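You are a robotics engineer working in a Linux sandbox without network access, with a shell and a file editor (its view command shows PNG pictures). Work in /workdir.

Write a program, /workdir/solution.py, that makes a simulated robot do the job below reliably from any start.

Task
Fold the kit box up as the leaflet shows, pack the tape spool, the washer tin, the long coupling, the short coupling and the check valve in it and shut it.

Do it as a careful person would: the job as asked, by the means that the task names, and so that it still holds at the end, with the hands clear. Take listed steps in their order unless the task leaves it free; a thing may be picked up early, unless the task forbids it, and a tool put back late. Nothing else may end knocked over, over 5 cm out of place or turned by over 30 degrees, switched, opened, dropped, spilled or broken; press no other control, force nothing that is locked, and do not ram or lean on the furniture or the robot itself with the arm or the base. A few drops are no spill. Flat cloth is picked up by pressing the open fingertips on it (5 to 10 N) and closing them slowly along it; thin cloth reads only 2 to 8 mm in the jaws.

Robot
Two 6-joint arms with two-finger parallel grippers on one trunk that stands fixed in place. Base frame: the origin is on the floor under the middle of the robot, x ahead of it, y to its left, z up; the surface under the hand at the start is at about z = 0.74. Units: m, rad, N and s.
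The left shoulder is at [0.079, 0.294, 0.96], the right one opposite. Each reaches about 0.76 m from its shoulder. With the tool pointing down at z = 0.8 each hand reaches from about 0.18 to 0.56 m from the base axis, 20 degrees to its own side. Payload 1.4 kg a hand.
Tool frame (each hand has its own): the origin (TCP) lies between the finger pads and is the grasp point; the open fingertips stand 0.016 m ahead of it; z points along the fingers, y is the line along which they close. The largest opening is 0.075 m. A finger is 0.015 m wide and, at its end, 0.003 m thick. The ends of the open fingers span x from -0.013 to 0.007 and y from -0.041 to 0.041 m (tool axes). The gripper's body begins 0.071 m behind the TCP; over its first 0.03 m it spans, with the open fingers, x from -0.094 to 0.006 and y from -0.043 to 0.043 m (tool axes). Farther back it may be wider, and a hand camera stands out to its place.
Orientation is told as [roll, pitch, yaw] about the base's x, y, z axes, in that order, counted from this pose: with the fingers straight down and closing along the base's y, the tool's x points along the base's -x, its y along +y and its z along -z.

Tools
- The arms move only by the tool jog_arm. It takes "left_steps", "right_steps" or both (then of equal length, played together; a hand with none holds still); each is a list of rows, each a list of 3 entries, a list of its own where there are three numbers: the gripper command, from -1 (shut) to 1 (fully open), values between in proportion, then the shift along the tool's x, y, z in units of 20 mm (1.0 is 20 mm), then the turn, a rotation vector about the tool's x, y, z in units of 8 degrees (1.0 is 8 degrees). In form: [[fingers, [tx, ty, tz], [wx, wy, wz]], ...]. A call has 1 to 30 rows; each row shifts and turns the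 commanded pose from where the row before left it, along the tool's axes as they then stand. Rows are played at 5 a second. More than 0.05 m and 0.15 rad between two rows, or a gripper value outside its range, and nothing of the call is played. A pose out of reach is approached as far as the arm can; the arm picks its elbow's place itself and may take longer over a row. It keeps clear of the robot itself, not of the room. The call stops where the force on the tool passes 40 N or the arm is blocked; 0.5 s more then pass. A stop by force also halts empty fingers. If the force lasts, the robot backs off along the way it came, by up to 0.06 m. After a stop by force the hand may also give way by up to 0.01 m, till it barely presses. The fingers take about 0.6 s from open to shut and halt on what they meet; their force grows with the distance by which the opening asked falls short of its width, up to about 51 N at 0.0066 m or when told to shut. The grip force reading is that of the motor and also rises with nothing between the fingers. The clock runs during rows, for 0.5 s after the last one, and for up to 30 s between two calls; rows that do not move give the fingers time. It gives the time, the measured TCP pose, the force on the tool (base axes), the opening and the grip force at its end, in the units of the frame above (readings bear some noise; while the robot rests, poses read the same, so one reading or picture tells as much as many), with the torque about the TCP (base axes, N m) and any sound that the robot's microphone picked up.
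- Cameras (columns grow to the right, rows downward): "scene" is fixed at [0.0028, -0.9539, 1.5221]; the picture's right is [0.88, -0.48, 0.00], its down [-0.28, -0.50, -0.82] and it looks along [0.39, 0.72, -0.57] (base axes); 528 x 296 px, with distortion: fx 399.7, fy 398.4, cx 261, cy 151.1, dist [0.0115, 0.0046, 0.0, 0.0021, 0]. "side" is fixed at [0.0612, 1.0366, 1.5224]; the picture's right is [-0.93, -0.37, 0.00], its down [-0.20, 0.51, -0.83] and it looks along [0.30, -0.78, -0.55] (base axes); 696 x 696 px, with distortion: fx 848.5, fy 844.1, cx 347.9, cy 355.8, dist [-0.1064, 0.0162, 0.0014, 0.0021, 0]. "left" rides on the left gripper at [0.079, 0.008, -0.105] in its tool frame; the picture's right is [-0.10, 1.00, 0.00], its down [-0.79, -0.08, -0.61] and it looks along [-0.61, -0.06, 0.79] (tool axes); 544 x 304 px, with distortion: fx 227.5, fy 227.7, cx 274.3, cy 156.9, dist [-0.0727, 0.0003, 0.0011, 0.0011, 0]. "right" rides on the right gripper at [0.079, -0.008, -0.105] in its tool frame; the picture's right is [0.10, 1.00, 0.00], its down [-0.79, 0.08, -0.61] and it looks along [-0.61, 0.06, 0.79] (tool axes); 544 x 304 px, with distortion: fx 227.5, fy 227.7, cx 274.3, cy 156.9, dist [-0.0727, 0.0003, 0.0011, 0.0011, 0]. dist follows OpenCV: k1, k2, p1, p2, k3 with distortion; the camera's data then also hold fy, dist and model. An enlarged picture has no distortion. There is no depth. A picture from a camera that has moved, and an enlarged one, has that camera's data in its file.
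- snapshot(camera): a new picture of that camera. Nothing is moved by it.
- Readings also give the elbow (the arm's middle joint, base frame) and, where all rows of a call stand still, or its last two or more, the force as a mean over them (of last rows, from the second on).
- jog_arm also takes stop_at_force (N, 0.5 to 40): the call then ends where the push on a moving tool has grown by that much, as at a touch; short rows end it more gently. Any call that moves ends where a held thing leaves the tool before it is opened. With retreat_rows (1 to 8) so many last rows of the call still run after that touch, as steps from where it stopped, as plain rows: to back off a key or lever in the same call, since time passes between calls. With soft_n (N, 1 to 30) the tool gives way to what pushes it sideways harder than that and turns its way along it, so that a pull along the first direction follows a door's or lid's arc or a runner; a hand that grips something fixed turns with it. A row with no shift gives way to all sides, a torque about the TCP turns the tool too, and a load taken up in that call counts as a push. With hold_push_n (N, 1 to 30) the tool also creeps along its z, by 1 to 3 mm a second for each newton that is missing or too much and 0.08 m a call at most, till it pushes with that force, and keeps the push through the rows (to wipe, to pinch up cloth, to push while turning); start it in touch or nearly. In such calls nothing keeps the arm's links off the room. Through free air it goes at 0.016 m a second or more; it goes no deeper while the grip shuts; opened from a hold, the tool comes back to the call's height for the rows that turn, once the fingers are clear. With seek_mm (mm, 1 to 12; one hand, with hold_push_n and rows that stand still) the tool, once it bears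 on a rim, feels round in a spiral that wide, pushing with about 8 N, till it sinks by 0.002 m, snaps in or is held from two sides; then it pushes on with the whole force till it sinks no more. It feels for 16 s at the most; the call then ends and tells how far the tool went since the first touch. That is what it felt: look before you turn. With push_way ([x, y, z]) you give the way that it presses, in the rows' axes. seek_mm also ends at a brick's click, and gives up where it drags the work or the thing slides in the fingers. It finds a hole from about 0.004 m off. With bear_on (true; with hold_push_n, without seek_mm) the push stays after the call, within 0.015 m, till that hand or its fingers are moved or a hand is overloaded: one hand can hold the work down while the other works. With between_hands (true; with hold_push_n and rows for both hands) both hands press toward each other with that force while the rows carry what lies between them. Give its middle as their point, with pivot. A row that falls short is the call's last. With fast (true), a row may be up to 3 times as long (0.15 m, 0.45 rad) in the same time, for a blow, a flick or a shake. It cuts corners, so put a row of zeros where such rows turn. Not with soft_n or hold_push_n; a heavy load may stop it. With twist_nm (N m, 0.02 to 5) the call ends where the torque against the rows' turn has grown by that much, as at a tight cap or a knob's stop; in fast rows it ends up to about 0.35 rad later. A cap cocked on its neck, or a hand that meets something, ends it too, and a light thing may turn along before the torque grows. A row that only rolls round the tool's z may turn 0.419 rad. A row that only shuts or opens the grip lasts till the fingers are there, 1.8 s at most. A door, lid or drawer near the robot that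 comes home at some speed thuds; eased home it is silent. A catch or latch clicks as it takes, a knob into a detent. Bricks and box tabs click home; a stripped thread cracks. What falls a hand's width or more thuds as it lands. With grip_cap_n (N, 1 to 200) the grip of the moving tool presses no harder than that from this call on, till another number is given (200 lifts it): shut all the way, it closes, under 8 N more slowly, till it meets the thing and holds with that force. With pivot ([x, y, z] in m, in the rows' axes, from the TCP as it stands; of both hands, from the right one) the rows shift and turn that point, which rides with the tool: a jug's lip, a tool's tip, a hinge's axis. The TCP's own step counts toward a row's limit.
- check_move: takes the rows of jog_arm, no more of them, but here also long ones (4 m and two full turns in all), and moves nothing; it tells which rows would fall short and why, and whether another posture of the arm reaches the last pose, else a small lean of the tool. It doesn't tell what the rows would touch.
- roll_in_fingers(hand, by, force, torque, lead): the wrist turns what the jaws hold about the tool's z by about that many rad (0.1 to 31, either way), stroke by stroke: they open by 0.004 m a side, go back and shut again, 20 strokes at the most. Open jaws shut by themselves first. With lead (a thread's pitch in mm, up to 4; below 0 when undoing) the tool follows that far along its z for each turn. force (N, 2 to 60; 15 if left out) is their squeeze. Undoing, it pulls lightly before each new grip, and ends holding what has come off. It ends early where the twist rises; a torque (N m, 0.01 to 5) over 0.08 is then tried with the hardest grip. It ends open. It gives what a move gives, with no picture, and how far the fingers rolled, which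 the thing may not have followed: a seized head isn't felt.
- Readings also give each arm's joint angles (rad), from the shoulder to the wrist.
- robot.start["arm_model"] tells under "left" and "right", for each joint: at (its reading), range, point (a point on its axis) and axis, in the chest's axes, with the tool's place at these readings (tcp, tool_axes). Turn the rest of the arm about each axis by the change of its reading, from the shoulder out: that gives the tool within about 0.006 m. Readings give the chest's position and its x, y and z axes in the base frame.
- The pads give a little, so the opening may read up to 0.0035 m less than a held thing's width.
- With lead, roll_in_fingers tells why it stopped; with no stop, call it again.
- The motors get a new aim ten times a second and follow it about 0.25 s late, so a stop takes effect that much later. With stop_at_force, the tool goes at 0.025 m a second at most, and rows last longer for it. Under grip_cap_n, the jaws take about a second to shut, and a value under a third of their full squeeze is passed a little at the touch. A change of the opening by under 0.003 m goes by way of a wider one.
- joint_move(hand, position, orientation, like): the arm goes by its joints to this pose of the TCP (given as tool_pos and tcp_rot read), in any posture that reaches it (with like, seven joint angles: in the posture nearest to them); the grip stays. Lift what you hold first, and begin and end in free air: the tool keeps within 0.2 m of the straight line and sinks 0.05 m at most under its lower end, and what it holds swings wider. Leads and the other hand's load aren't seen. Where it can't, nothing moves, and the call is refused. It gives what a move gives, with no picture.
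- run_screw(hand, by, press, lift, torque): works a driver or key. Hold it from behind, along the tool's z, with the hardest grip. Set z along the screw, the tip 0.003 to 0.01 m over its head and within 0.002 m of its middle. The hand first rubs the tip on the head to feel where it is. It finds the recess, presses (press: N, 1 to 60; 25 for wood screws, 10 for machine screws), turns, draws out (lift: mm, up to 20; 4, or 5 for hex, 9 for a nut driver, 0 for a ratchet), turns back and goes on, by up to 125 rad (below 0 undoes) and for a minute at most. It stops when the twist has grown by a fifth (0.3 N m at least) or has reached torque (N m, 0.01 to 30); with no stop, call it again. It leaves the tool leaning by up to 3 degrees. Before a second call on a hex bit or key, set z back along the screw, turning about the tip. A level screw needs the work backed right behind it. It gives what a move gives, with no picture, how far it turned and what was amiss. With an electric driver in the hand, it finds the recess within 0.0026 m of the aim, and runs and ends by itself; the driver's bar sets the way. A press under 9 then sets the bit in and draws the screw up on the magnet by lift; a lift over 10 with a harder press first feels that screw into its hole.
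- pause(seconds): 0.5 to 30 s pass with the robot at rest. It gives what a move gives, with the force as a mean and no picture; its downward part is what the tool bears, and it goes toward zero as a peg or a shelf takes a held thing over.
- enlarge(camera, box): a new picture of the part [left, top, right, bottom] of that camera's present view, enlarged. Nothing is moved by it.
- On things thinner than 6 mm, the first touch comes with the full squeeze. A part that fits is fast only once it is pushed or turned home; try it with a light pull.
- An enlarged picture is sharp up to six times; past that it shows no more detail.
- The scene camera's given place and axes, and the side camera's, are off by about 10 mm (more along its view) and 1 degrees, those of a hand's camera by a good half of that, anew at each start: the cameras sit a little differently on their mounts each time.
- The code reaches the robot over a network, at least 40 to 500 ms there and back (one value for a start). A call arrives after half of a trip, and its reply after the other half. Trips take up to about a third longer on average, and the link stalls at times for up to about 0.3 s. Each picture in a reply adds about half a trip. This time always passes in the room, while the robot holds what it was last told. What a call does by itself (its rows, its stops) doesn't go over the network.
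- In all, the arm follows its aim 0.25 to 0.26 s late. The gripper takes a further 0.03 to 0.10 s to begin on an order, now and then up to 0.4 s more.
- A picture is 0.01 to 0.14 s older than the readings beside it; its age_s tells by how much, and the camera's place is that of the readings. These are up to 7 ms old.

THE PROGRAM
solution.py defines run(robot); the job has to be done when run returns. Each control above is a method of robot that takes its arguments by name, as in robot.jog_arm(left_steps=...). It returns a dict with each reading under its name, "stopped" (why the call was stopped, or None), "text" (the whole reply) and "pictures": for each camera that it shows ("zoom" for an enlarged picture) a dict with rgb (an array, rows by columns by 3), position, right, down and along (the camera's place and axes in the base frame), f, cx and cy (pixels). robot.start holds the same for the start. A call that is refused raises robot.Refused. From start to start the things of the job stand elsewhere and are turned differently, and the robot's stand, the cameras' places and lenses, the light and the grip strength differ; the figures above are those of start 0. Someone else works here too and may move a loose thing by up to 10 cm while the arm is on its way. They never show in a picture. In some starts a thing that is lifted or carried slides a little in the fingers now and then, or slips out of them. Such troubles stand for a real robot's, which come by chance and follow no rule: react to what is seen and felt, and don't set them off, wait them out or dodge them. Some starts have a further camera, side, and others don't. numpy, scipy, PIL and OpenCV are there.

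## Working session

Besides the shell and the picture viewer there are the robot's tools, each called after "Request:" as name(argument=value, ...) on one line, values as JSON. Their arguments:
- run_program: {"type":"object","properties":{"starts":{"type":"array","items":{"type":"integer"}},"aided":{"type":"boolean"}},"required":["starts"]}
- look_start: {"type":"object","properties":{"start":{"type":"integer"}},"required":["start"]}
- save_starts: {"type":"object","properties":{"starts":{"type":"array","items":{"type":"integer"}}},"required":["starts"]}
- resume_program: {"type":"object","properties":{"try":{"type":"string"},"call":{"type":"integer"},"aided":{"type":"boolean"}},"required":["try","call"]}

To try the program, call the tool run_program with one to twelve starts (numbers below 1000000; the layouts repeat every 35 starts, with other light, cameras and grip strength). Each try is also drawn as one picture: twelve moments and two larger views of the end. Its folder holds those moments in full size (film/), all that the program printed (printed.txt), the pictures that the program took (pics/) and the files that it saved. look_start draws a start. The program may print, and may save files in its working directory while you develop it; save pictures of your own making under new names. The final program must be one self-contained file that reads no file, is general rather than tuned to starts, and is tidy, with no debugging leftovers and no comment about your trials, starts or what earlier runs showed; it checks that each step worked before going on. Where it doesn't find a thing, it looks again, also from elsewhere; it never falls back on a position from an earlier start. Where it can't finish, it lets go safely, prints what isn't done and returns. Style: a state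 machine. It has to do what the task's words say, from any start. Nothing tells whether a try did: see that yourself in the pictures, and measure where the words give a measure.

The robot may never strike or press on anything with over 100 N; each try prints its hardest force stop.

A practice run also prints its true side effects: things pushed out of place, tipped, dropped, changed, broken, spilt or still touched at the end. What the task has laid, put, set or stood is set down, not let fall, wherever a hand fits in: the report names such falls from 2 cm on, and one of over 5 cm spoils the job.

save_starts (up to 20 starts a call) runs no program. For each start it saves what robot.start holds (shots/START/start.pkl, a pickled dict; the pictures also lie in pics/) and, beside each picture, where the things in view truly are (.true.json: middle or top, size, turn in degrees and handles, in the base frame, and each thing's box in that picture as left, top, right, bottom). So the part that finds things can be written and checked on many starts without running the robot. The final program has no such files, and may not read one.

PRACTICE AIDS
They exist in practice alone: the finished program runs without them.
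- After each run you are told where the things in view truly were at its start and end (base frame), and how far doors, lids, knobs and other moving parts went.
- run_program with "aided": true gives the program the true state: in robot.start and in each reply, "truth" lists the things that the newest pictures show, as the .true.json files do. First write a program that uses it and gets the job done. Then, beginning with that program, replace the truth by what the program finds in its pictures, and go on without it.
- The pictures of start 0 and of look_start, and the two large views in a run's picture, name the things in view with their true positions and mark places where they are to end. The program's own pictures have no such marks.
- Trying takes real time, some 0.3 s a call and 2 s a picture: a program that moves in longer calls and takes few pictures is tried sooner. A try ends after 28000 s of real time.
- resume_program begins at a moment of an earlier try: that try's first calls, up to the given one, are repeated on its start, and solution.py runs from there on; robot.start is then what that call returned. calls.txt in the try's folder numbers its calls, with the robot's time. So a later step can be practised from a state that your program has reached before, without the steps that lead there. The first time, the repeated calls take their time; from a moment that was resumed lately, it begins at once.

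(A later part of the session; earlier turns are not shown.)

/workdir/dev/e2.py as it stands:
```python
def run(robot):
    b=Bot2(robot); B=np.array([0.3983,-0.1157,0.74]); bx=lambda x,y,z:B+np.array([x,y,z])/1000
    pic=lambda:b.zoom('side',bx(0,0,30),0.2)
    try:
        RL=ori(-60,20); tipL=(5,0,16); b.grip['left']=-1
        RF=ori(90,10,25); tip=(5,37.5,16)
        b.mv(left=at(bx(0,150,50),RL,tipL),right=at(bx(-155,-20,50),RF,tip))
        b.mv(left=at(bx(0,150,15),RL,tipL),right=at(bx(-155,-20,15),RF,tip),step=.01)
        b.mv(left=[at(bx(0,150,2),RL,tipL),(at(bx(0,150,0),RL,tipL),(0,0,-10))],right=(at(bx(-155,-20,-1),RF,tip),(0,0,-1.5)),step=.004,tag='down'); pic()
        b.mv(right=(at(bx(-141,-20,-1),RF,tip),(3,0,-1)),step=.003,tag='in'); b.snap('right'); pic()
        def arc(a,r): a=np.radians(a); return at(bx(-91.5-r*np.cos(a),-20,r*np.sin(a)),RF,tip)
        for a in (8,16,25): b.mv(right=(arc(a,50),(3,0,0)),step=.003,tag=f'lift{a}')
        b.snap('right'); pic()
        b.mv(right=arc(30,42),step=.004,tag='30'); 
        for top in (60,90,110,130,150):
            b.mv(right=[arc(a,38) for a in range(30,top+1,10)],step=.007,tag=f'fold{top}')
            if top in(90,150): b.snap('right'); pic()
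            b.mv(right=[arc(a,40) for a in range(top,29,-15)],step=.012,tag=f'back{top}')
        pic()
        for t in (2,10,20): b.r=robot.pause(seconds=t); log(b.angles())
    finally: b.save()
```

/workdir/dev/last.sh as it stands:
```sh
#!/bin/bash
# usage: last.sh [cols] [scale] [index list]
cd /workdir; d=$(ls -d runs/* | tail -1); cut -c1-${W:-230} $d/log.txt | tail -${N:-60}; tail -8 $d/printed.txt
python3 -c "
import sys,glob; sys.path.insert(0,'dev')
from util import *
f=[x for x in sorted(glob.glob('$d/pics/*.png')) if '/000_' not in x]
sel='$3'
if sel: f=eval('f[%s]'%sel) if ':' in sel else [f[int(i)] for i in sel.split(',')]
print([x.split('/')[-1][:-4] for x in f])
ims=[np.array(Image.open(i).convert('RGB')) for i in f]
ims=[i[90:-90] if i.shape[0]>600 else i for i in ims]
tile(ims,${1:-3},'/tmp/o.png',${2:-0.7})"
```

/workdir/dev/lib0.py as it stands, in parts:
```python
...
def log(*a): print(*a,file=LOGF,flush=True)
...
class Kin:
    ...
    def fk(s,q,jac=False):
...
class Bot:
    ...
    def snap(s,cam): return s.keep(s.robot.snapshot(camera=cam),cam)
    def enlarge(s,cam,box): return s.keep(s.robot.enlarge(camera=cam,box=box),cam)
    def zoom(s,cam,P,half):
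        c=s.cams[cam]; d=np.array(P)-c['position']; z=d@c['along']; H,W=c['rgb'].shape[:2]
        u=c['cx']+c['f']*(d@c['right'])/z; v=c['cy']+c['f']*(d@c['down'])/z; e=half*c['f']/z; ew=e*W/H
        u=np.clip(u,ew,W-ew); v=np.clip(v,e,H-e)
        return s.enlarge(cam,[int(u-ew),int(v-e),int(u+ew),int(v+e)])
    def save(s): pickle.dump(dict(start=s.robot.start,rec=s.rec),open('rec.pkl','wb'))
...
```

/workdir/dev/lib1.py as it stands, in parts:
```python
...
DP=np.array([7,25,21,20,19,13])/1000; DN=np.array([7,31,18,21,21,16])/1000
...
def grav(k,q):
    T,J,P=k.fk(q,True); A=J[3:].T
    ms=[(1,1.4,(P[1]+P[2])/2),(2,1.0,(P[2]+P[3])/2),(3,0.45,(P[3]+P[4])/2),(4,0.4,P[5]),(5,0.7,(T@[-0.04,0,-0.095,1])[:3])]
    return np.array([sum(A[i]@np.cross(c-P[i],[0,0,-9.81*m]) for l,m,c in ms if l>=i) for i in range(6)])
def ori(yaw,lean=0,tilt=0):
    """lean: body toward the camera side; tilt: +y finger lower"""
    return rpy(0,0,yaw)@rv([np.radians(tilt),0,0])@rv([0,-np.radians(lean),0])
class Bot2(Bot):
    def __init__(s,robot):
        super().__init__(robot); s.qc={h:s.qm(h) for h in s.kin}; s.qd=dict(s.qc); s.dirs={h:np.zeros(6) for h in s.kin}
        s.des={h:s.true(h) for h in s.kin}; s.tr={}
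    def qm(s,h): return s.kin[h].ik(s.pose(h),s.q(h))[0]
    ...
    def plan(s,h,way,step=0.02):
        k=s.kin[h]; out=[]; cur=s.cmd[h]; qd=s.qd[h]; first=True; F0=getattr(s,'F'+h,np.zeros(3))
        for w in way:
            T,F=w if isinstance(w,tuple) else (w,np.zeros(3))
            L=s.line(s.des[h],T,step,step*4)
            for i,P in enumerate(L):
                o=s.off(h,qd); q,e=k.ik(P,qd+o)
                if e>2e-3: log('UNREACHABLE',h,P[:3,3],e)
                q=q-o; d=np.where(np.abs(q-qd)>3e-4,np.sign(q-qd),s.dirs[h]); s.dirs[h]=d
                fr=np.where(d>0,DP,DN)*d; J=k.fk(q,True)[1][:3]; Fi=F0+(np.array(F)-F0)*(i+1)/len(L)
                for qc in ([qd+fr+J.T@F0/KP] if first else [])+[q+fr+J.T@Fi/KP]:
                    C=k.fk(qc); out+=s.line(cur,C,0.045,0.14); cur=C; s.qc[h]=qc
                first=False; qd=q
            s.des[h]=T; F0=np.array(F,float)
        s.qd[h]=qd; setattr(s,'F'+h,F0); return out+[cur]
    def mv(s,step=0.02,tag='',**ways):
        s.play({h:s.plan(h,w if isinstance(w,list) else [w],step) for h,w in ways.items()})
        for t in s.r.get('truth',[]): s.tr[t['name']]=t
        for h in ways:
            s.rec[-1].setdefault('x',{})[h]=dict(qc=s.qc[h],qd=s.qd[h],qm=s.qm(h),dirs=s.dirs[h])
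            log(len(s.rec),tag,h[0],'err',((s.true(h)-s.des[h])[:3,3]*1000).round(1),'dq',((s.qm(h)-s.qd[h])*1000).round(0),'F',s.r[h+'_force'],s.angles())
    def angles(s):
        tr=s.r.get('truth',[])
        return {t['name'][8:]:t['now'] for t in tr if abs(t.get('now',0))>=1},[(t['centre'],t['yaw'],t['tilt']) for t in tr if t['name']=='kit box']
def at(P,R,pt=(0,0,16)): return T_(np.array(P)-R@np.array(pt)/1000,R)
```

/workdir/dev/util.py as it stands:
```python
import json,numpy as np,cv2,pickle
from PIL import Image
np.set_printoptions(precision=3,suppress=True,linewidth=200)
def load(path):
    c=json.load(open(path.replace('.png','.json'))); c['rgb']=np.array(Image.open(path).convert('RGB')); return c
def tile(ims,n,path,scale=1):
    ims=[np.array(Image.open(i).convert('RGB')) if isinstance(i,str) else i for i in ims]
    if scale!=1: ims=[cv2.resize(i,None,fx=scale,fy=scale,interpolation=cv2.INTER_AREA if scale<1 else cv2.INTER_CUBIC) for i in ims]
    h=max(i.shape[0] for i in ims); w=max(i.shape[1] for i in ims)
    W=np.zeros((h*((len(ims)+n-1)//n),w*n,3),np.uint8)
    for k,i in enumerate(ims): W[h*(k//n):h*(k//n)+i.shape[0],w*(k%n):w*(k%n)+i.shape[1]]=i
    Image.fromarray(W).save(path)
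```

View /tmp/o.png

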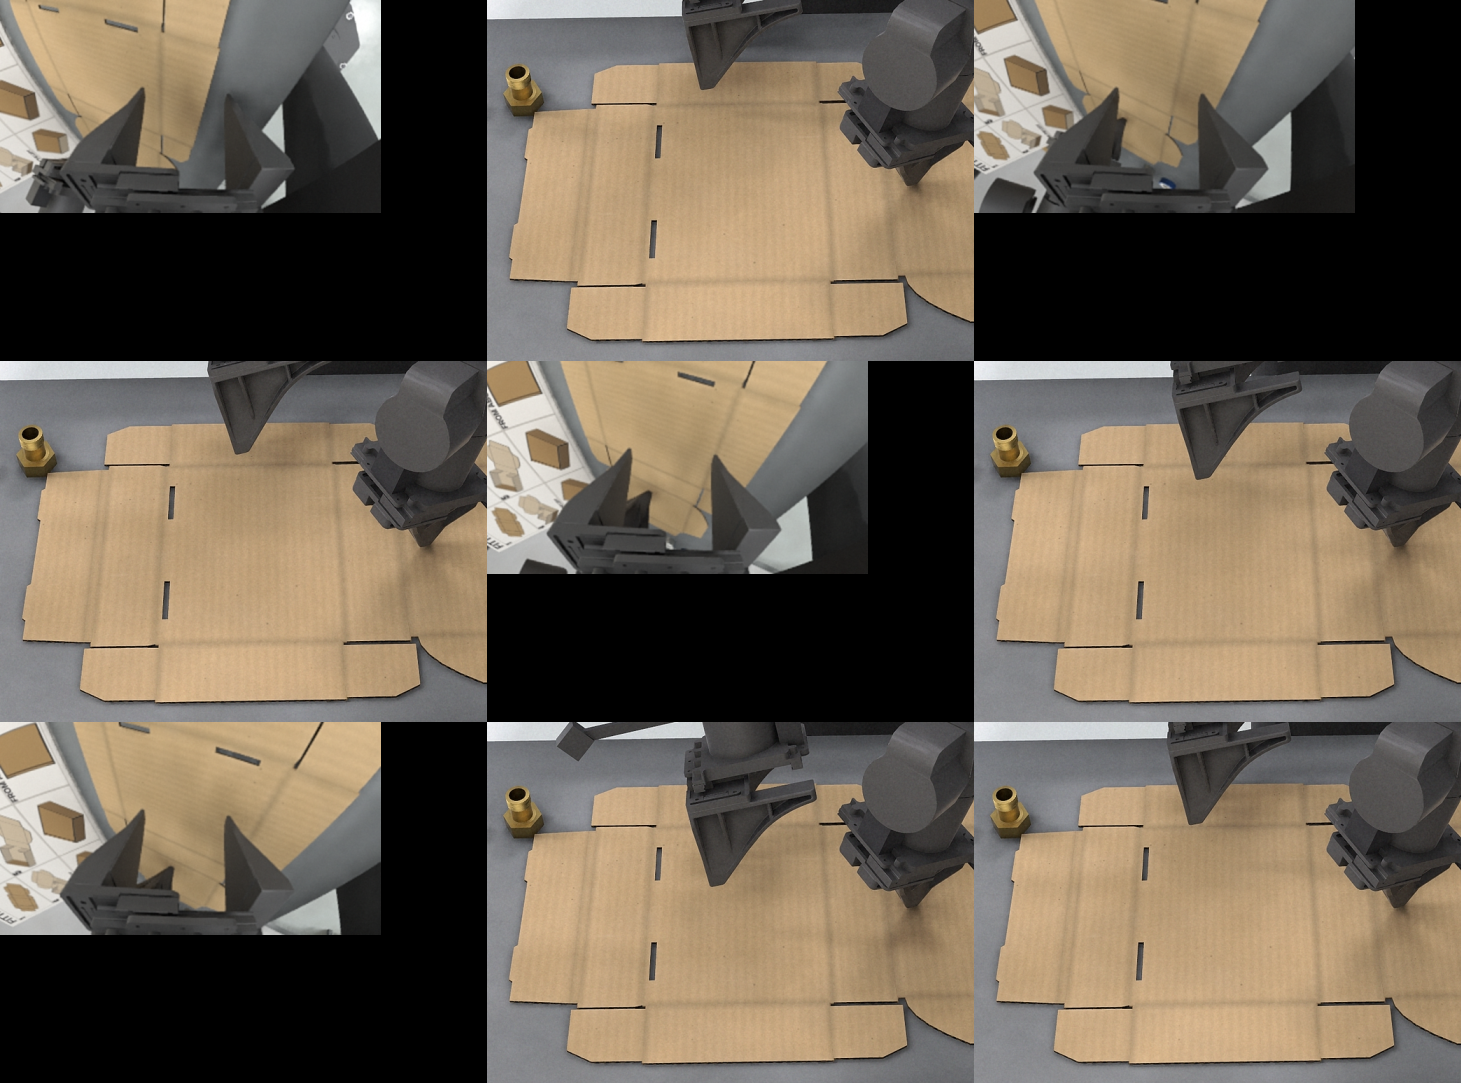

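```bash
cd /workdir && cat > /tmp/m2.py <<'EOF'
import sys; sys.path.insert(0,'/workdir/dev')
from cal import *
np.set_printoptions(precision=2,suppress=True,linewidth=200)
d=pickle.load(open('runs/007_start13/rec.pkl','rb'))
h='right';k=Kin(d['start'],h)
for e in d['rec']:
    if h in e.get('x',{}):
        x=e['x'][h]; r=e['r']; F=np.r_[r[h+'_force'],r[h+'_ft_torque']]; J=k.fk(x['qm'],True)[1]
        print(x['dirs'].astype(int),((x['qc']-x['qm'])*1000).round(0),-J.T@F)
print(x['qm'])
EOF
python3 /tmp/m2.py
```

```text
[ 1  1  1 -1  1 -1] [  6.  15.  13. -25.  16. -20.] [ 0.08  0.91  1.12  0.32 -0.17  0.09]
[ 1  1  1 -1  1 -1] [ -0.  23.  12. -33.  13. -17.] [ 0.14  0.93  0.87  0.24 -0.29  0.11]
[ 1  1  1 -1  1 -1] [  1.  54.  15. -60.   4. -11.] [-0.45  3.36  1.41 -0.22 -0.35  0.11]
[-1  1 -1  1 -1 -1] [ -30.   54.  -25. -124.   16.  -42.] [-1.52  2.88 -1.52 -2.07  0.36 -0.4 ]
[-1 -1 -1  1 -1 -1] [ -9. -25. -10. -20.  19. -15.] [-0.43 -0.92 -0.52 -0.22  0.53 -0.13]
[-1 -1 -1  1 -1 -1] [ -8. -23. -18.  16.  18. -16.] [-0.   -1.03 -0.84 -0.25  0.33 -0.18]
[-1 -1 -1  1 -1 -1] [ -6. -26. -17.  26.  14. -16.] [-0.66 -1.   -0.65 -0.14  0.65 -0.2 ]
[-1  1 -1 -1 -1 -1] [ -4.  17. -19.  25. -15. -12.] [ 0.27  0.03 -1.21 -0.65 -0.3  -0.13]
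[-1 -1 -1  1 -1 -1] [ -4. -28. -18.  24. -16. -15.] [-0.2  -1.09 -0.92 -0.26  0.3  -0.2 ]
[ 1  1  1 -1  1  1] [  7.  26.   9. -34.  19.  10.] [-0.12  0.84  0.86  0.27 -0.11  0.15]
[-1  1 -1  1 -1 -1] [ -6.  24. -17.  14. -17. -13.] [-0.04 -0.31 -1.53 -0.81 -0.06 -0.19]
[ 1  1  1 -1  1  1] [  7.  16.  11. -23.  19.  13.] [ 0.41  0.55  0.3  -0.01 -0.34  0.15]
[-1  1 -1 -1 -1 -1] [ -7.  19. -14. -17. -19. -13.] [ 0.03  0.06 -0.95 -0.66 -0.15 -0.13]
[ 1  1  1 -1  1  1] [ 15.  14.  13. -23.  27.  21.] [ 0.3   0.76  0.53  0.08 -0.34  0.19]
[-1  1 -1 -1 -1 -1] [ -9.  18. -18. -23. -21. -18.] [ 0.06 -0.07 -1.49 -0.96 -0.18 -0.21]
[ 1  1  1 -1  1  1] [  1.  19.  13. -28.  19.   8.] [ 0.3   0.56  0.43  0.07 -0.25  0.18]
[-1  1 -1 -1 -1 -1] [ -4.  22. -23. -21. -14.  -8.] [ 0.01  0.   -1.21 -0.76 -0.21 -0.16]
[ 1  1  1 -1  1  1] [ 11.  16.  14. -28.  20.  16.] [ 0.31  0.48  0.06 -0.13 -0.27  0.11]
[ 0.85  0.18  2.6  -0.09  1.77 -0.89]
```

```bash
cd /workdir && cat > /tmp/m2.py <<'EOF'
import sys; sys.path.insert(0,'/workdir/dev')
from cal import *
np.set_printoptions(precision=2,suppress=True,linewidth=200)
d=pickle.load(open('runs/007_start13/rec.pkl','rb'))
for h in ('left','right'):
  k=Kin(d['start'],h)
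  for e in d['rec']:
    if h in e.get('x',{}):
        x=e['x'][h]; r=e['r']; F=np.r_[r[h+'_force'],r[h+'_ft_torque']]; J=k.fk(x['qm'],True)[1]
        tau=(x['qc']-x['qm'])*[80,80,80,10,10,10]
        print(F,-np.linalg.solve(J.T,tau),-np.linalg.lstsq(J[:3].T,tau)[0])
EOF
python3 /tmp/m2.py
```

```text
[-4.7   2.8   1.6   0.1   0.08  0.06] [-14.16  11.49   2.91  -2.43  -3.23   0.58] [-4.86  5.87  7.47]
[0.2  0.7  2.7  0.07 0.05 0.03] [-2.24  3.12  6.51 -0.25 -0.37  0.15] [-1.12  2.65  6.94]
[ 0.    0.7  15.6   0.14  0.02  0.07] [-0.81  1.99 17.48  0.12  0.01  0.07] [-0.85  2.29 17.41]
[ 0.9   0.3   3.8  -0.01  0.18  0.01] [ 0.71 -1.14  8.09  0.04  1.25 -0.14] [-0.48 -1.05  5.36]
[ 0.7  -0.1   4.1  -0.05  0.12  0.  ] [-1.85 -0.6  12.13 -0.13  1.24 -0.17] [-2.99 -0.86  8.96]
[-4.4  -1.3  20.1  -0.22  1.   -0.02] [-4.74 -5.05 27.26  0.42  2.12  0.14] [-7.57 -3.48 22.45]
[-14.6   -3.7   24.7   -0.22   1.2   -0.14] [-21.34  -7.25  26.36   1.19  -0.72   0.36] [-20.61  -4.33  29.18]
[-0.5   1.5  -3.6  -0.01  0.14 -0.01] [-0.8   4.39 -9.   -0.59 -0.63 -0.42] [ 0.54  2.44 -8.22]
[ 0.    0.1  -4.2   0.15  0.   -0.02] [ -1.86   1.27 -10.8    0.36  -1.43  -0.05] [-0.01  1.56 -7.13]
[-1.1   1.9  -4.4   0.13 -0.02 -0.01] [ -0.51   1.97 -12.35   0.29  -1.46  -0.12] [ 1.46  2.01 -8.73]
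[-3.1  -3.1   2.3   0.03 -0.09 -0.07] [-8.14 -7.05  2.64  1.6  -1.67  0.59] [-6.59 -3.3   7.99]
[-0.7   0.7  -4.1   0.04 -0.09 -0.11] [ -0.26   2.23 -11.95  -0.09  -1.5   -0.3 ] [ 2.09  1.43 -8.88]
[ 0.4   0.5   3.2  -0.07  0.1   0.07] [-0.32 -4.2  12.04  0.5   1.36  0.42] [-2.65 -2.31  9.47]
[-4.1  -2.3   0.8   0.04 -0.11 -0.05] [-9.97 -6.69  4.11  1.47 -1.85  0.54] [-7.54 -3.05  9.  ]
[ 0.9  -1.4   2.8  -0.05  0.13  0.08] [ 2.13 -1.79  7.82  0.09  1.39  0.23] [-0.05 -1.03  4.81]
[-3.1  -1.7   2.1  -0.09  0.06 -0.09] [-8.68 -4.17  4.59  0.75 -1.21  0.24] [-6.95 -2.35  7.51]
[ 0.8  -1.1   3.5  -0.07  0.12  0.1 ] [ 4.94 -3.32  7.39  0.32  1.83  0.43] [ 1.91 -1.73  3.65]
[-4.4  -2.4   2.5  -0.09  0.08 -0.12] [-9.73 -4.07  4.35  0.75 -1.41  0.2 ] [-7.56 -2.3   7.51]
[ 1.   -1.    2.5  -0.03  0.12  0.12] [ 0.22 -0.4   9.21 -0.16  1.28  0.08] [-1.65 -0.41  6.26]
[-3.8  -1.8   2.3  -0.13  0.01 -0.12] [-10.8   -6.86   5.56   1.27  -1.58   0.56] [-8.46 -3.5   9.23]
[ 0.1  -1.5   2.9  -0.04  0.14  0.07] [ 3.69 -1.95  8.29  0.03  1.75  0.23] [ 1.01 -1.26  4.43]
```

```bash
cd /workdir && python3 - <<'EOF'
s=open('dev/lib1.py').read()
s=s.replace("fr=np.where(d>0,DP,DN)*d;","g=grav(k,q); fr=((np.array([6,6.5,6.5,19,17,12])+np.array([0,2.1,2.3,3,3,0])*np.abs(g))*d+np.array([0,-.42,0,-3,0,0])*g)/1000;")
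s=s.replace("def __init__(s,robot):\n        super().__init__(robot);","def __init__(s,robot):\n        super().__init__(robot);")
open('dev/lib1.py','w').write(s)
s=open('dev/e2.py').read()
s=s.replace("ori(90,10,25); tip=(5,37.5,16)","ori(90,0,7); tip=(0,37.5,16)").replace("-155","-148").replace("bx(0,150,","bx(0,190,")
s=s.replace("(at(bx(-148,-20,-1),RF,tip),(0,0,-1.5))","(at(bx(-148,-20,0),RF,tip),(0,0,-4))").replace("tag='down'); pic()","tag='down'); hz()")
s=s.replace("(at(bx(-141,-20,-1),RF,tip),(3,0,-1)),step=.003,tag='in'); b.snap('right'); pic()","(at(bx(-141,-20,0),RF,tip),(4,0,-3)),step=.003,tag='in'); hz()")
s=s.replace("for a in (8,16,25): b.mv(right=(arc(a,50),(3,0,0)),step=.003,tag=f'lift{a}')\n        b.snap('right'); pic()","for a in (1,8,16,25): b.mv(right=(arc(a,50),(4,0,0)),step=.002,tag=f'lift{a}'); hz()\n        pic()")
s=s.replace("    try:","    hz=lambda:b.enlarge('right',[230,70,430,182])\n    try:").replace("b.snap('right'); pic()","pic()")
open('dev/e2.py','w').write(s)
EOF
cat dev/lib0.py dev/lib1.py dev/e2.py > solution.py; sed -i 's/i\[90:-90\]/cv2.resize(i[60:-180],(544,356),interpolation=cv2.INTER_AREA)/' dev/last.sh
```

```text
(no output)
```

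Request:
run_program(starts=[13], aided=true)

```text
start 13: the program ran to its end; ended at 92 s after 32 calls; force stops 0; side effects: kit box lid is still touched; picture: runs/008_start13/film.png
truly, at the start (base frame, m): kit box middle [0.398, -0.116, 0.741], turned 0.0 degrees; tape spool middle [0.275, 0.282, 0.748], turned 92.0 degrees; kit box inside top [0.398, -0.114, 0.743], turned 0.0 degrees; washer tin middle [0.341, 0.249, 0.75], turned -176.0 degrees; long coupling middle [0.299, -0.309, 0.761], turned 121.0 degrees; short coupling middle [0.243, -0.447, 0.754], turned 141.0 degrees; check valve middle [0.304, -0.366, 0.752], turned -172.0 degrees; kit box left front ear middle [0.28, -0.217, 0.741], turned to 0.0 degrees (shut 90.0, open 0.0); kit box inner wall middle [0.397, -0.275, 0.741], turned to 0.0 degrees (shut 90.0, open 0.0); kit box wall top middle [0.397, -0.247, 0.741], turned to 0.0 degrees (shut 90.0, open 0.0); kit box front wall middle [0.397, -0.218, 0.741], turned to 0.0 degrees (shut 90.0, open 0.0); kit box left side middle [0.281, -0.115, 0.741], turned to -0.0 degrees (shut 90.0, open 0.0); kit box right front ear middle [0.515, -0.219, 0.741], turned to -0.0 degrees (shut 90.0, open 0.0); kit box lid flap middle [0.4, 0.176, 0.741], turned to 0.0 degrees (shut 90.0, open 0.0); kit box right side middle [0.515, -0.116, 0.742], turned to -0.0 degrees (shut 90.0, open 0.0); kit box left back ear middle [0.282, -0.013, 0.741], turned to 0.0 degrees (shut 90.0, open 0.0)
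truly, at the end (base frame, m): kit box middle [0.401, -0.116, 0.742], turned 0.0 degrees; tape spool middle [0.275, 0.282, 0.748], turned 92.0 degrees; kit box inside top [0.401, -0.115, 0.743], turned 0.0 degrees; washer tin middle [0.341, 0.249, 0.75], turned -176.0 degrees; long coupling middle [0.299, -0.309, 0.761], turned 121.0 degrees; short coupling middle [0.243, -0.447, 0.754], turned 141.0 degrees; check valve middle [0.304, -0.366, 0.752], turned -172.0 degrees; kit box lid middle [0.4, 0.083, 0.741], turned to 0.2 degrees (shut 90.0, open 0.0); kit box left side middle [0.284, -0.117, 0.742], turned to 1.0 degrees (shut 90.0, open 0.0); kit box left front ear middle [0.285, -0.219, 0.742], turned to -0.0 degrees (shut 90.0, open 0.0); kit box back wall middle [0.401, -0.014, 0.742], turned to -0.2 degrees (shut 90.0, open 0.0); kit box lid flap middle [0.4, 0.175, 0.741], turned to 0.1 degrees (shut 90.0, open 0.0); kit box left lid wing middle [0.294, 0.086, 0.742], turned to 0.1 degrees (shut 90.0, open 0.0); kit box right lid wing middle [0.506, 0.087, 0.742], turned to 0.1 degrees (shut 90.0, open 0.0); kit box front wall middle [0.402, -0.219, 0.742], turned to 0.0 degrees (shut 90.0, open 0.0); kit box left back ear middle [0.284, -0.015, 0.743], turned to 1.2 degrees (shut 90.0, open 0.0)
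truly, parts that move: kit box left front ear turns from 90 (shut) to 0 (open) degrees: 0 at the start, 0 to 0 on the way, -0 at the end; kit box inner wall turns from 90 (shut) to 0 (open) degrees: 0 at the start, 0 to 0 on the way, 0 at the end; kit box wall top turns from 90 (shut) to 0 (open) degrees: 0 at the start, 0 to 0 on the way, -0 at the end; kit box front wall turns from 90 (shut) to 0 (open) degrees: 0 at the start, 0 to 0 on the way, 0 at the end; kit box left side turns from 90 (shut) to 0 (open) degrees: -0 at the start, -0 to 2 on the way, 1 at the end; kit box right front ear turns from 90 (shut) to 0 (open) degrees: -0 at the start, -0 to -0 on the way, -0 at the end; kit box lid flap turns from 90 (shut) to 0 (open) degrees: 0 at the start, 0 to 0.1 on the way, 0.1 at the end; kit box right side turns from 90 (shut) to 0 (open) degrees: -0 at the start, -0 to -0 on the way, -0 at the end
```

```bash
/workdir/dev/last.sh 3 0.85 :9
```

```text
1  l err [-0.8  3.   0. ] dq [-3. -6.  9. -1.  4. -2.] F [-4.5, 2.1, 1.6] ({}, [([0.398, -0.116, 0.741], 0.0, 0)])
1  r err [-0.6 -1.1 -0.5] dq [-3. -2.  4. -2. -3.  3.] F [0.8, 0.5, 3.2] ({}, [([0.398, -0.116, 0.741], 0.0, 0)])
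2  l err [-1.6  2.   0.7] dq [-2. -9. 12. -3. -0. -5.] F [0.4, 0.8, 3.0] ({}, [([0.398, -0.116, 0.741], 0.0, 0)])
2  r err [-2.7 -0.5  0.6] dq [ 5. -6.  5.  5. -1.  3.] F [0.5, -0.2, 3.4] ({}, [([0.398, -0.116, 0.741], 0.0, 0)])
3 down l err [-2.9  3.3 -0.2] dq [-1. -5.  8.  8.  2. -8.] F [0.5, 1.1, 14.9] ({}, [([0.398, -0.116, 0.741], 0.0, 0)])
3 down r err [-6.7 -4.1 -1.6] dq [ 6.  0. 12. 11. -2.  2.] F [1.1, 0.2, 6.1] ({}, [([0.398, -0.116, 0.741], 0.0, 0)])
5 in r err [-0.4 -1.8 -1.2] dq [-6.  3.  1.  1. -4. -2.] F [-6.7, -3.2, 2.5] ({}, [([0.399, -0.116, 0.742], 0.0, 0)])
7 lift1 r err [-0.2 -0.7 -1.3] dq [-2.  4.  1. -3. -1. -1.] F [1.3, 2.6, -3.2] ({}, [([0.399, -0.116, 0.742], 0.0, 0)])
9 lift8 r err [ 0.  -0.7 -2.8] dq [ -2.   7.   5. -13.  -0.  -2.] F [-2.5, -0.8, -4.7] ({'lid': 1.2}, [([0.399, -0.116, 0.744], 0.0, 1)])
11 lift16 r err [-0.3 -1.6 -3.7] dq [ -3.  11.   4. -10.  -1.  -4.] F [-4.2, 0.1, -4.3] ({'lid': 3.0, 'left side': 1.3}, [([0.399, -0.115, 0.748], 0.0, 3)])
13 lift25 r err [-0.9 -2.1 -2.8] dq [-3.  9.  2. -2. -1. -3.] F [-2.6, -0.2, -4.5] ({'lid': 5.0, 'left side': 2.0, 'back wall': 1.3, 'left back ear': 1.5}, [([0.401, -0.115, 0.754], 0.0, 6)])
16 30 r err [-7.  -0.9 -2.2] dq [  0.   6.  -1.  22. -23.   6.] F [-2.2, -2.2, 0.9] ({'left side': 1.1, 'left back ear': 1.3}, [([0.401, -0.116, 0.742], 0.0, 0)])
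17 fold60 r err [-4.3  1.1 -2.4] dq [  1.   0.   8.  -3. -19.   2.] F [-3.7, -2.6, 0.2] ({'left side': 1.1, 'left back ear': 1.3}, [([0.401, -0.116, 0.742], 0.0, 0)])
18 back60 r err [-2.8 -0.9 -0.6] dq [ 4. -2.  7.  1. -1. -0.] F [1.1, -0.5, 2.6] ({'left side': 1.1, 'left back ear': 1.3}, [([0.401, -0.116, 0.742], 0.0, 0)])
19 fold90 r err [-1.1  0.7 -0.4] dq [ 4. -3.  7. -7.  1.  4.] F [-3.3, -2.9, 0.3] ({'left side': 1.1}, [([0.401, -0.116, 0.742], 0.0, 0)])
21 back90 r err [-1.3 -0.  -0.7] dq [ 2.  2.  0.  3. -2. -2.] F [-0.2, -1.0, 2.4] ({'left side': 1.1, 'left back ear': 1.3}, [([0.401, -0.116, 0.742], 0.0, 0)])
22 fold110 r err [0.6 0.2 0.5] dq [-2. -2. -0. -2. -2.  2.] F [-4.4, -3.3, 0.9] ({'left side': 1.1}, [([0.401, -0.116, 0.742], 0.0, 0)])
23 back110 r err [-3.7 -1.5 -1.5] dq [ 2.  1.  7.  3. -3.  5.] F [1.3, -0.2, 3.2] ({'left side': 1.1, 'left back ear': 1.3}, [([0.401, -0.116, 0.742], 0.0, 0)])
24 fold130 r err [ 0.6 -0.1  1.6] dq [ 0. -4. -0.  1.  3.  3.] F [-5.7, -2.9, 1.8] ({'left side': 1.1}, [([0.401, -0.116, 0.742], 0.0, 0)])
25 back130 r err [-5.2 -1.  -3.6] dq [ 9. 11.  3.  6.  1.  9.] F [2.9, 0.1, 1.4] ({'left side': 1.1, 'left back ear': 1.3}, [([0.401, -0.116, 0.742], 0.0, 0)])
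26 fold150 r err [ 0.2  0.1 -0.2] dq [ 2.  2. -1. -0.  3.  1.] F [-4.5, -2.5, 1.4] ({'left side': 1.1}, [([0.401, -0.116, 0.742], 0.0, 0)])
28 back150 r err [-1.   1.5 -0.2] dq [ 3.  1. -2.  2. -4.  7.] F [0.5, -0.9, 2.5] ({'left side': 1.1, 'left back ear': 1.2}, [([0.401, -0.116, 0.742], 0.0, 0)])
({'left side': 1.1, 'left back ear': 1.2}, [([0.401, -0.116, 0.742], 0.0, 0)])
({'left side': 1.1, 'left back ear': 1.2}, [([0.401, -0.116, 0.742], 0.0, 0)])
({'left side': 1.0, 'left back ear': 1.2}, [([0.401, -0.116, 0.742], 0.0, 0)])
['005_zoom', '008_zoom', '010_zoom', '013_zoom', '015_zoom', '018_zoom', '019_zoom', '025_zoom', '036_zoom']
```

View /tmp/o.png

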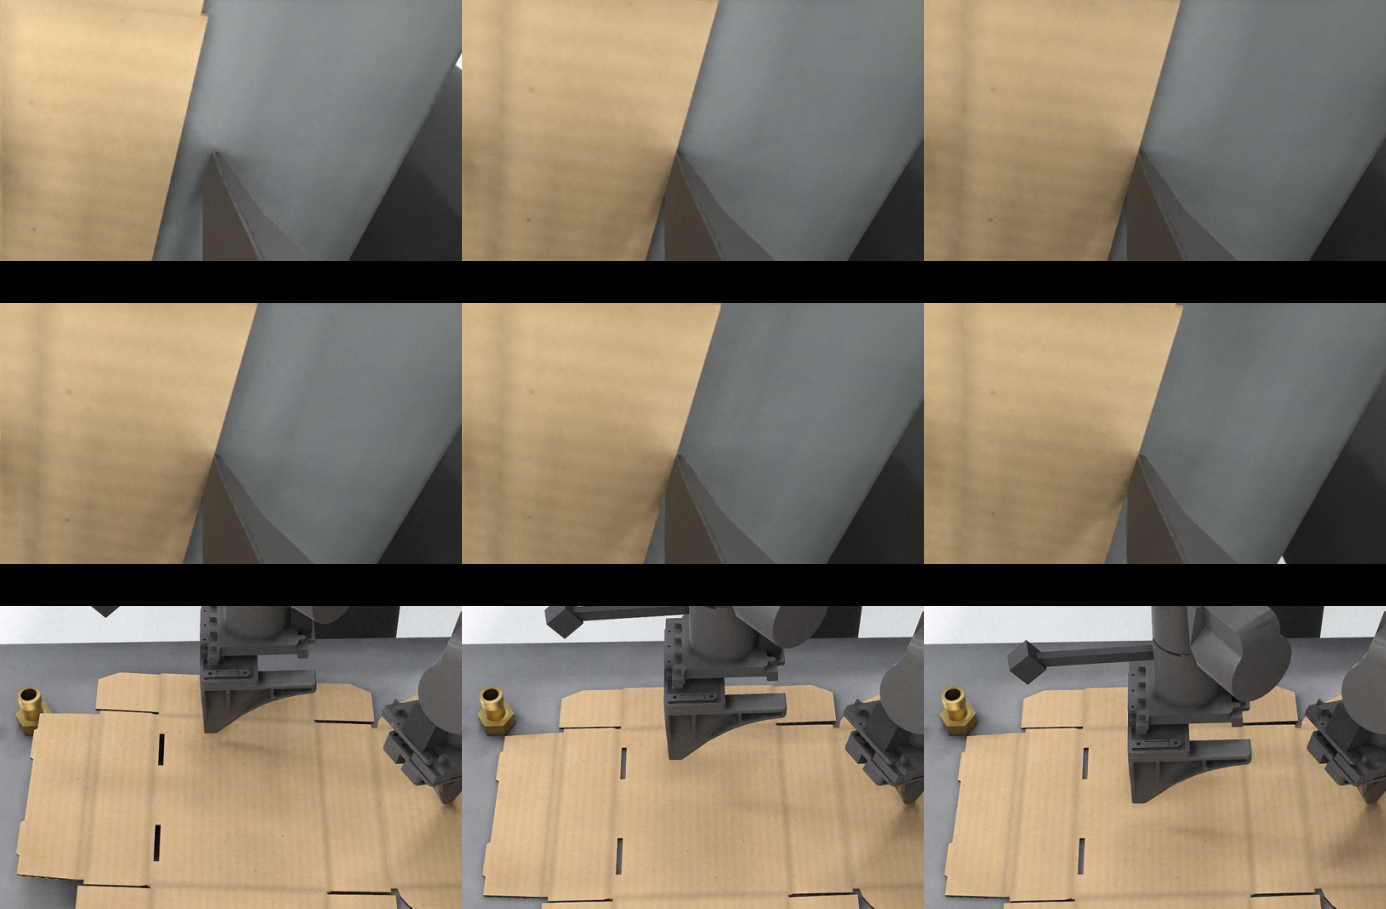

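```bash
cd /workdir
python3 - <<'EOF'
s=open('dev/lib1.py').read()
s=s.replace("[(t['centre'],t['yaw'],t['tilt']) for t in tr if t['name']=='kit box']","[t['centre']+[t['yaw'],t['tilt']] for t in tr if t['name']=='kit box']").replace("'dq',((s.qm(h)-s.qd[h])*1000).round(0),","").replace(">=1}",">=2}")
open('dev/lib1.py','w').write(s)
EOF
cat > dev/e2.py <<'EOF'
def run(robot):
    b=Bot2(robot); B=np.array([0.3983,-0.1157,0.74]); bx=lambda x,y,z:B+np.array([x,y,z])/1000
    pic=lambda:b.zoom('side',bx(0,0,30),0.2)
    hz=lambda:b.enlarge('right',[170,70,370,182])
    try:
        RL=ori(-80,28); tipL=(5,0,16); b.grip['left']=-1; b.grip['right']=-1
        RF=ori(90,0,14); tip=(0,-3,16); Y=-25
        b.mv(left=at(bx(40,25,50),RL,tipL),right=at(bx(-147,Y,50),RF,tip))
        b.mv(left=at(bx(40,25,15),RL,tipL),right=at(bx(-147,Y,15),RF,tip),step=.01)
        b.mv(left=[at(bx(40,25,2),RL,tipL),(at(bx(40,25,0),RL,tipL),(0,0,-14))],right=(at(bx(-147,Y,0),RF,tip),(0,0,-4)),step=.004,tag='down'); hz()
        b.mv(right=(at(bx(-142,Y,0),RF,tip),(5,0,-3)),step=.003,tag='in'); hz()
        def arc(a,r): a=np.radians(a); return at(bx(-91.5-r*np.cos(a),Y,r*np.sin(a)),RF,tip)
        def frc(a,c,t): a=np.radians(a); return (c*np.cos(a)+t*np.sin(a),0,t*np.cos(a)-c*np.sin(a))
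        for a in (1,8,16,25,35,45,60): 
            b.mv(right=(arc(a,50),frc(a,6,min(1.5,a/15))),step=.002,tag=f'lift{a}')
            if a in(16,35,60): hz()
        pic()
        b.mv(right=[arc(60,62),arc(5,66),arc(5,40)],step=.006,tag='free'); hz()
        for top in (60,90,110,130,150):
            b.mv(right=[arc(a,40) for a in range(10,top+1,10)],step=.007,tag=f'fold{top}')
            if top in(150,): pic()
            b.mv(right=[arc(a,40) for a in range(top,9,-10)],step=.012,tag=f'back{top}')
        pic()
        for t in (2,10,20): b.r=robot.pause(seconds=t); log(b.angles())
    finally: b.save()
EOF
cat dev/lib0.py dev/lib1.py dev/e2.py > solution.py
```

```text
(no output)
```

Request:
run_program(starts=[13], aided=true)

```text
start 13: the program ran to its end; ended at 109 s after 34 calls; force stops 1, the hardest at 40 N; side effects: kit box lid is still touched; picture: runs/009_start13/film.png
truly, at the start (base frame, m): kit box middle [0.398, -0.116, 0.741], turned 0.0 degrees; tape spool middle [0.275, 0.282, 0.748], turned 92.0 degrees; kit box inside top [0.398, -0.114, 0.743], turned 0.0 degrees; washer tin middle [0.341, 0.249, 0.75], turned -176.0 degrees; long coupling middle [0.299, -0.309, 0.761], turned 121.0 degrees; short coupling middle [0.243, -0.447, 0.754], turned 141.0 degrees; check valve middle [0.304, -0.366, 0.752], turned -172.0 degrees; kit box left front ear middle [0.28, -0.217, 0.741], turned to 0.0 degrees (shut 90.0, open 0.0); kit box inner wall middle [0.397, -0.275, 0.741], turned to 0.0 degrees (shut 90.0, open 0.0); kit box wall top middle [0.397, -0.247, 0.741], turned to 0.0 degrees (shut 90.0, open 0.0); kit box front wall middle [0.397, -0.218, 0.741], turned to 0.0 degrees (shut 90.0, open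 0.0); kit box left side middle [0.281, -0.115, 0.741], turned to -0.0 degrees (shut 90.0, open 0.0); kit box right front ear middle [0.515, -0.219, 0.741], turned to -0.0 degrees (shut 90.0, open 0.0); kit box lid flap middle [0.4, 0.176, 0.741], turned to 0.0 degrees (shut 90.0, open 0.0); kit box right side middle [0.515, -0.116, 0.742], turned to -0.0 degrees (shut 90.0, open 0.0); kit box left back ear middle [0.282, -0.013, 0.741], turned to 0.0 degrees (shut 90.0, open 0.0)
truly, at the end (base frame, m): kit box middle [0.399, -0.116, 0.742], turned 0.0 degrees; tape spool middle [0.275, 0.282, 0.748], turned 92.0 degrees; kit box inside top [0.399, -0.114, 0.743], turned 0.0 degrees; washer tin middle [0.341, 0.249, 0.75], turned -176.0 degrees; long coupling middle [0.299, -0.309, 0.761], turned 121.0 degrees; short coupling middle [0.243, -0.447, 0.754], turned 141.0 degrees; check valve middle [0.304, -0.366, 0.752], turned -172.0 degrees; kit box back wall middle [0.4, -0.013, 0.742], turned to -0.0 degrees (shut 90.0, open 0.0); kit box left side middle [0.282, -0.115, 0.742], turned to 0.0 degrees (shut 90.0, open 0.0); kit box lid middle [0.401, 0.084, 0.741], turned to 0.0 degrees (shut 90.0, open 0.0); kit box left front ear middle [0.281, -0.217, 0.742], turned to 0.0 degrees (shut 90.0, open 0.0); kit box left back ear middle [0.283, -0.013, 0.742], turned to -0.0 degrees (shut 90.0, open 0.0); kit box right back ear middle [0.517, -0.015, 0.742], turned to -0.0 degrees (shut 90.0, open 0.0); kit box left lid wing middle [0.294, 0.088, 0.742], turned to 0.2 degrees (shut 90.0, open 0.0); kit box right lid wing middle [0.507, 0.086, 0.742], turned to 0.2 degrees (shut 90.0, open 0.0); kit box front wall middle [0.398, -0.218, 0.741], turned to 0.0 degrees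 (shut 90.0, open 0.0)
truly, parts that move: kit box left front ear turns from 90 (shut) to 0 (open) degrees: 0 at the start, 0 to 0 on the way, 0 at the end; kit box inner wall turns from 90 (shut) to 0 (open) degrees: 0 at the start, 0 to 0 on the way, 0 at the end; kit box wall top turns from 90 (shut) to 0 (open) degrees: 0 at the start, 0 to 0 on the way, 0 at the end; kit box front wall turns from 90 (shut) to 0 (open) degrees: 0 at the start, 0 to 0 on the way, 0 at the end; kit box left side turns from 90 (shut) to 0 (open) degrees: -0 at the start, -0 to -0 on the way, 0 at the end; kit box right front ear turns from 90 (shut) to 0 (open) degrees: -0 at the start, -0 to -0 on the way, -0 at the end; kit box lid flap turns from 90 (shut) to 0 (open) degrees: 0 at the start, 0 to 0 on the way, -0 at the end; kit box right side turns from 90 (shut) to 0 (open) degrees: -0 at the start, -0 to -0 on the way, -0 at the end
```

```bash
/workdir/dev/last.sh 3 0.8 :9
```

```text
1  l err [-28.   94.8  27.3] F [-5.2, 3.1, 0.8] ({}, [[0.398, -0.116, 0.741, 0.0, 0]])
1  r err [ 0.4 -5.5  2.7] F [1.0, 0.5, 3.3] ({}, [[0.398, -0.116, 0.741, 0.0, 0]])
2  l err [-22.3  89.5  28.6] F [0.4, 0.3, 2.7] ({}, [[0.398, -0.116, 0.741, 0.0, 0]])
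2  r err [-1.  -4.1  3.5] F [0.8, 0.0, 3.4] ({}, [[0.398, -0.116, 0.741, 0.0, 0]])
STOP stopped in row 8 (left hand): the force on the tool passed its limit at 40 N (the readings are from after the stop); the commanded pose is now the measured one
3 down l err [-43.  104.6   2.7] F [0.7, -0.5, 0.8] ({}, [[0.399, -0.116, 0.742, 0.0, 0]])
3 down r err [-4.7 -9.1  1.2] F [-0.8, 0.3, 2.2] ({}, [[0.399, -0.116, 0.742, 0.0, 0]])
5 in r err [ 8.1 -2.3  6.6] F [-2.1, -1.1, 0.1] ({}, [[0.399, -0.116, 0.742, 0.0, 0]])
7 lift1 r err [21.2  4.8 14.6] F [0.1, 0.9, -4.7] ({}, [[0.399, -0.116, 0.742, 0.0, 0]])
8 lift8 r err [24.   7.9 13.9] F [0.6, 0.3, -3.3] ({}, [[0.399, -0.116, 0.742, 0.0, 0]])
9 lift16 r err [25.  10.7 14.1] F [-0.3, 1.3, -4.9] ({}, [[0.399, -0.116, 0.742, 0.0, 0]])
11 lift25 r err [25.8 10.3 14.6] F [-0.8, 0.5, -4.3] ({}, [[0.399, -0.116, 0.742, 0.0, 0]])
12 lift35 r err [23.   6.4 12.7] F [-0.1, 1.0, -4.5] ({}, [[0.399, -0.116, 0.742, 0.0, 0]])
14 lift45 r err [21.2  3.7 11.7] F [-1.1, 0.5, -4.5] ({}, [[0.399, -0.116, 0.742, 0.0, 0]])
15 lift60 r err [14.3 -0.3  8.8] F [-0.8, 0.7, -3.1] ({}, [[0.399, -0.116, 0.742, 0.0, 0]])
18 free r err [ 3.8 -1.7 10. ] F [-3.3, -2.2, 2.0] ({}, [[0.399, -0.116, 0.742, 0.0, 0]])
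20 fold60 r err [ 3.2 -4.   7.2] F [-1.0, 1.2, -2.8] ({}, [[0.399, -0.116, 0.742, 0.0, 0]])
21 back60 r err [ 2.5 -4.5  9. ] F [1.2, -0.2, 2.3] ({}, [[0.399, -0.116, 0.742, 0.0, 0]])
22 fold90 r err [ 1.  -5.8  9.1] F [-3.6, -3.4, 0.6] ({}, [[0.399, -0.116, 0.742, 0.0, 0]])
23 back90 r err [ 2.  -4.1  9.2] F [0.4, -0.5, 3.0] ({}, [[0.399, -0.116, 0.742, 0.0, 0]])
24 fold110 r err [ 1.9 -5.8  9.6] F [-3.7, -3.0, 1.6] ({}, [[0.399, -0.116, 0.742, 0.0, 0]])
25 back110 r err [ 2.8 -4.   9.7] F [0.3, -1.2, 3.0] ({}, [[0.399, -0.116, 0.742, 0.0, 0]])
26 fold130 r err [ 2.  -7.5  7.4] F [-4.6, -1.3, 1.7] ({}, [[0.399, -0.116, 0.742, 0.0, 0]])
27 back130 r err [ 0.4 -4.   9.9] F [1.6, -0.3, 3.0] ({}, [[0.399, -0.116, 0.742, 0.0, 0]])
28 fold150 r err [ 0.7 -6.   8.7] F [-4.0, -2.7, 1.9] ({}, [[0.399, -0.116, 0.742, 0.0, 0]])
30 back150 r err [-0.1 -3.4  8.3] F [1.2, -0.6, 2.6] ({}, [[0.399, -0.116, 0.742, 0.0, 0]])
({}, [[0.399, -0.116, 0.742, 0.0, 0]])
({}, [[0.399, -0.116, 0.742, 0.0, 0]])
({}, [[0.399, -0.116, 0.742, 0.0, 0]])
['005_zoom', '008_zoom', '013_zoom', '017_zoom', '021_zoom', '022_zoom', '025_zoom', '039_zoom', '042_zoom']
```

View /tmp/o.png

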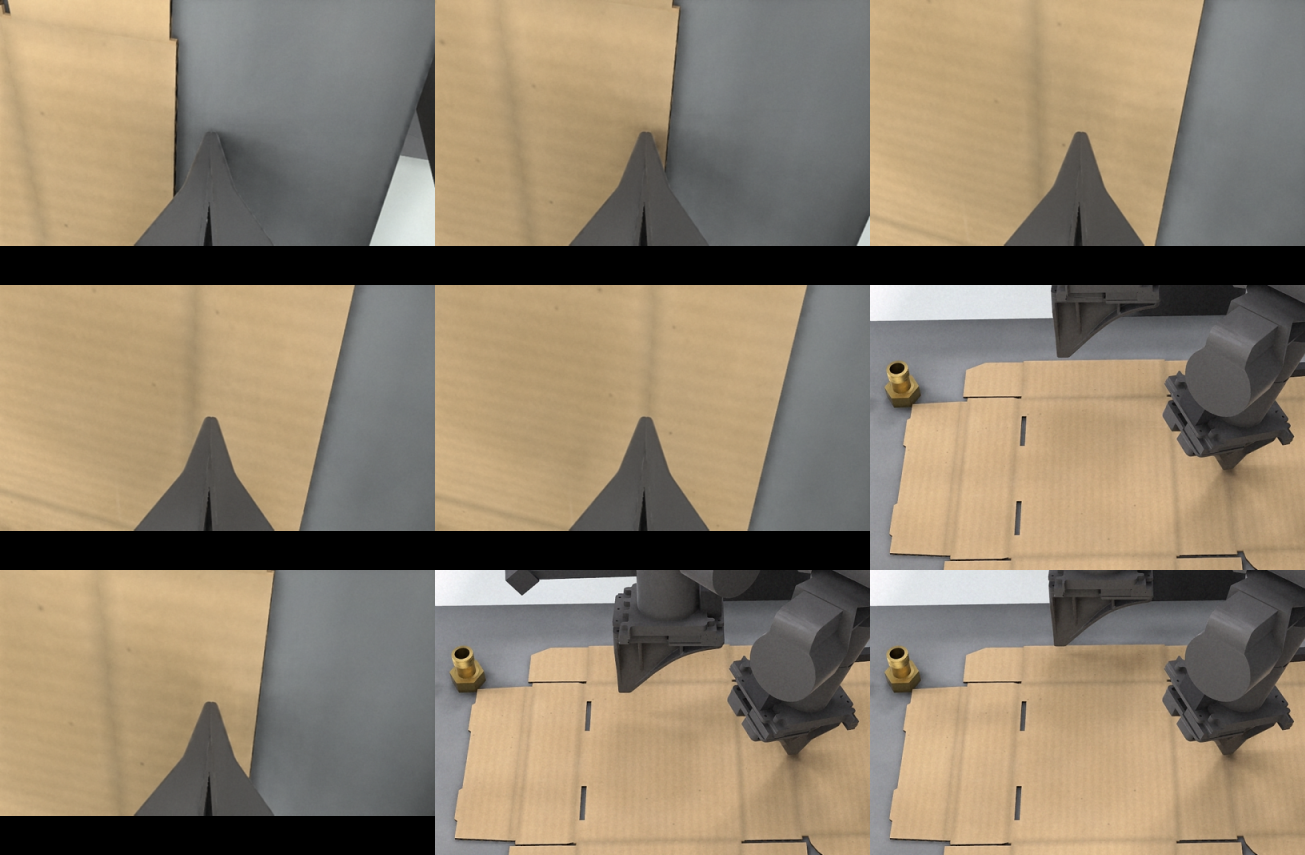

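```bash
cd /workdir && python3 -c "
import pickle
d=pickle.load(open('runs/009_start13/rec.pkl','rb'))
std=('left_','right_','chest','clock')
for i,e in enumerate(d['rec'][:32]):
    t=[l for l in e['r']['text'].split('\n') if not l.startswith(std) and 'allow a turn' not in l and 'times' not in l]
    if t: print(i,t)
print(d['rec'][0]['r']['text'])"
```

```text
0 ["right hand out of reach, approached as far as the arm can: row 22 (row 22: the arm would meet the robot's body; short by 0.005 m and 0.035 rad)"]
2 ['stops so far: 1, the hardest at 40 N', 'stopped in row 8 (left hand): the force on the tool passed its limit at 40 N (the readings are from after the stop); the commanded pose is now the measured one']
4 ['stops so far: 1, the hardest at 40 N']
6 ['stops so far: 1, the hardest at 40 N']
7 ['stops so far: 1, the hardest at 40 N']
8 ['stops so far: 1, the hardest at 40 N']
10 ['stops so far: 1, the hardest at 40 N']
11 ['stops so far: 1, the hardest at 40 N']
13 ['stops so far: 1, the hardest at 40 N']
14 ['stops so far: 1, the hardest at 40 N']
17 ['stops so far: 1, the hardest at 40 N']
19 ['stops so far: 1, the hardest at 40 N']
20 ['stops so far: 1, the hardest at 40 N']
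21 ['stops so far: 1, the hardest at 40 N']
22 ['stops so far: 1, the hardest at 40 N']
23 ['stops so far: 1, the hardest at 40 N']
24 ['stops so far: 1, the hardest at 40 N']
25 ['stops so far: 1, the hardest at 40 N']
26 ['stops so far: 1, the hardest at 40 N']
27 ['stops so far: 1, the hardest at 40 N']
29 ['stops so far: 1, the hardest at 40 N']
clock: 5.4
left_tool_pos: [0.4073, 0.0095, 0.836]
left_tcp_rot: [-0.117, -0.386, -1.04]
left_force: [-5.2, 3.1, 0.8]
left_ft_torque: [0.13, 0.08, 0.06]
left_opening: 0.0
left_gripper_force: 45.6
left_joint angles: [0.639, 0.663, 0.0, 1.52, 0.644, 1.316, -0.382]
left_elbow: [0.2061, 0.191, 1.1679]
right_tool_pos: [0.2483, -0.137, 0.8106]
right_tcp_rot: [-0.269, -0.017, 1.614]
right_force: [1.0, 0.5, 3.3]
right_ft_torque: [-0.01, 0.17, -0.02]
right_opening: 0.0
right_gripper_force: 40.7
right_joint angles: [0.956, 0.131, 0.0, 2.459, 0.372, 1.772, -0.674]
right_elbow: [0.091, -0.2561, 1.2222]
right hand out of reach, approached as far as the arm can: row 22 (row 22: the arm would meet the robot's body; short by 0.005 m and 0.035 rad)
left joints allow a turn about the tool's z of: [1.571, -2.443]
right joints allow a turn about the tool's z of: [2.967, -0.175]
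chest position: [-0.0, -0.0, 0.96]
chest axes: [[1.0, 0.0, 0.0], [0.0, 1.0, 0.0], [0.0, 0.0, 1.0]]
```

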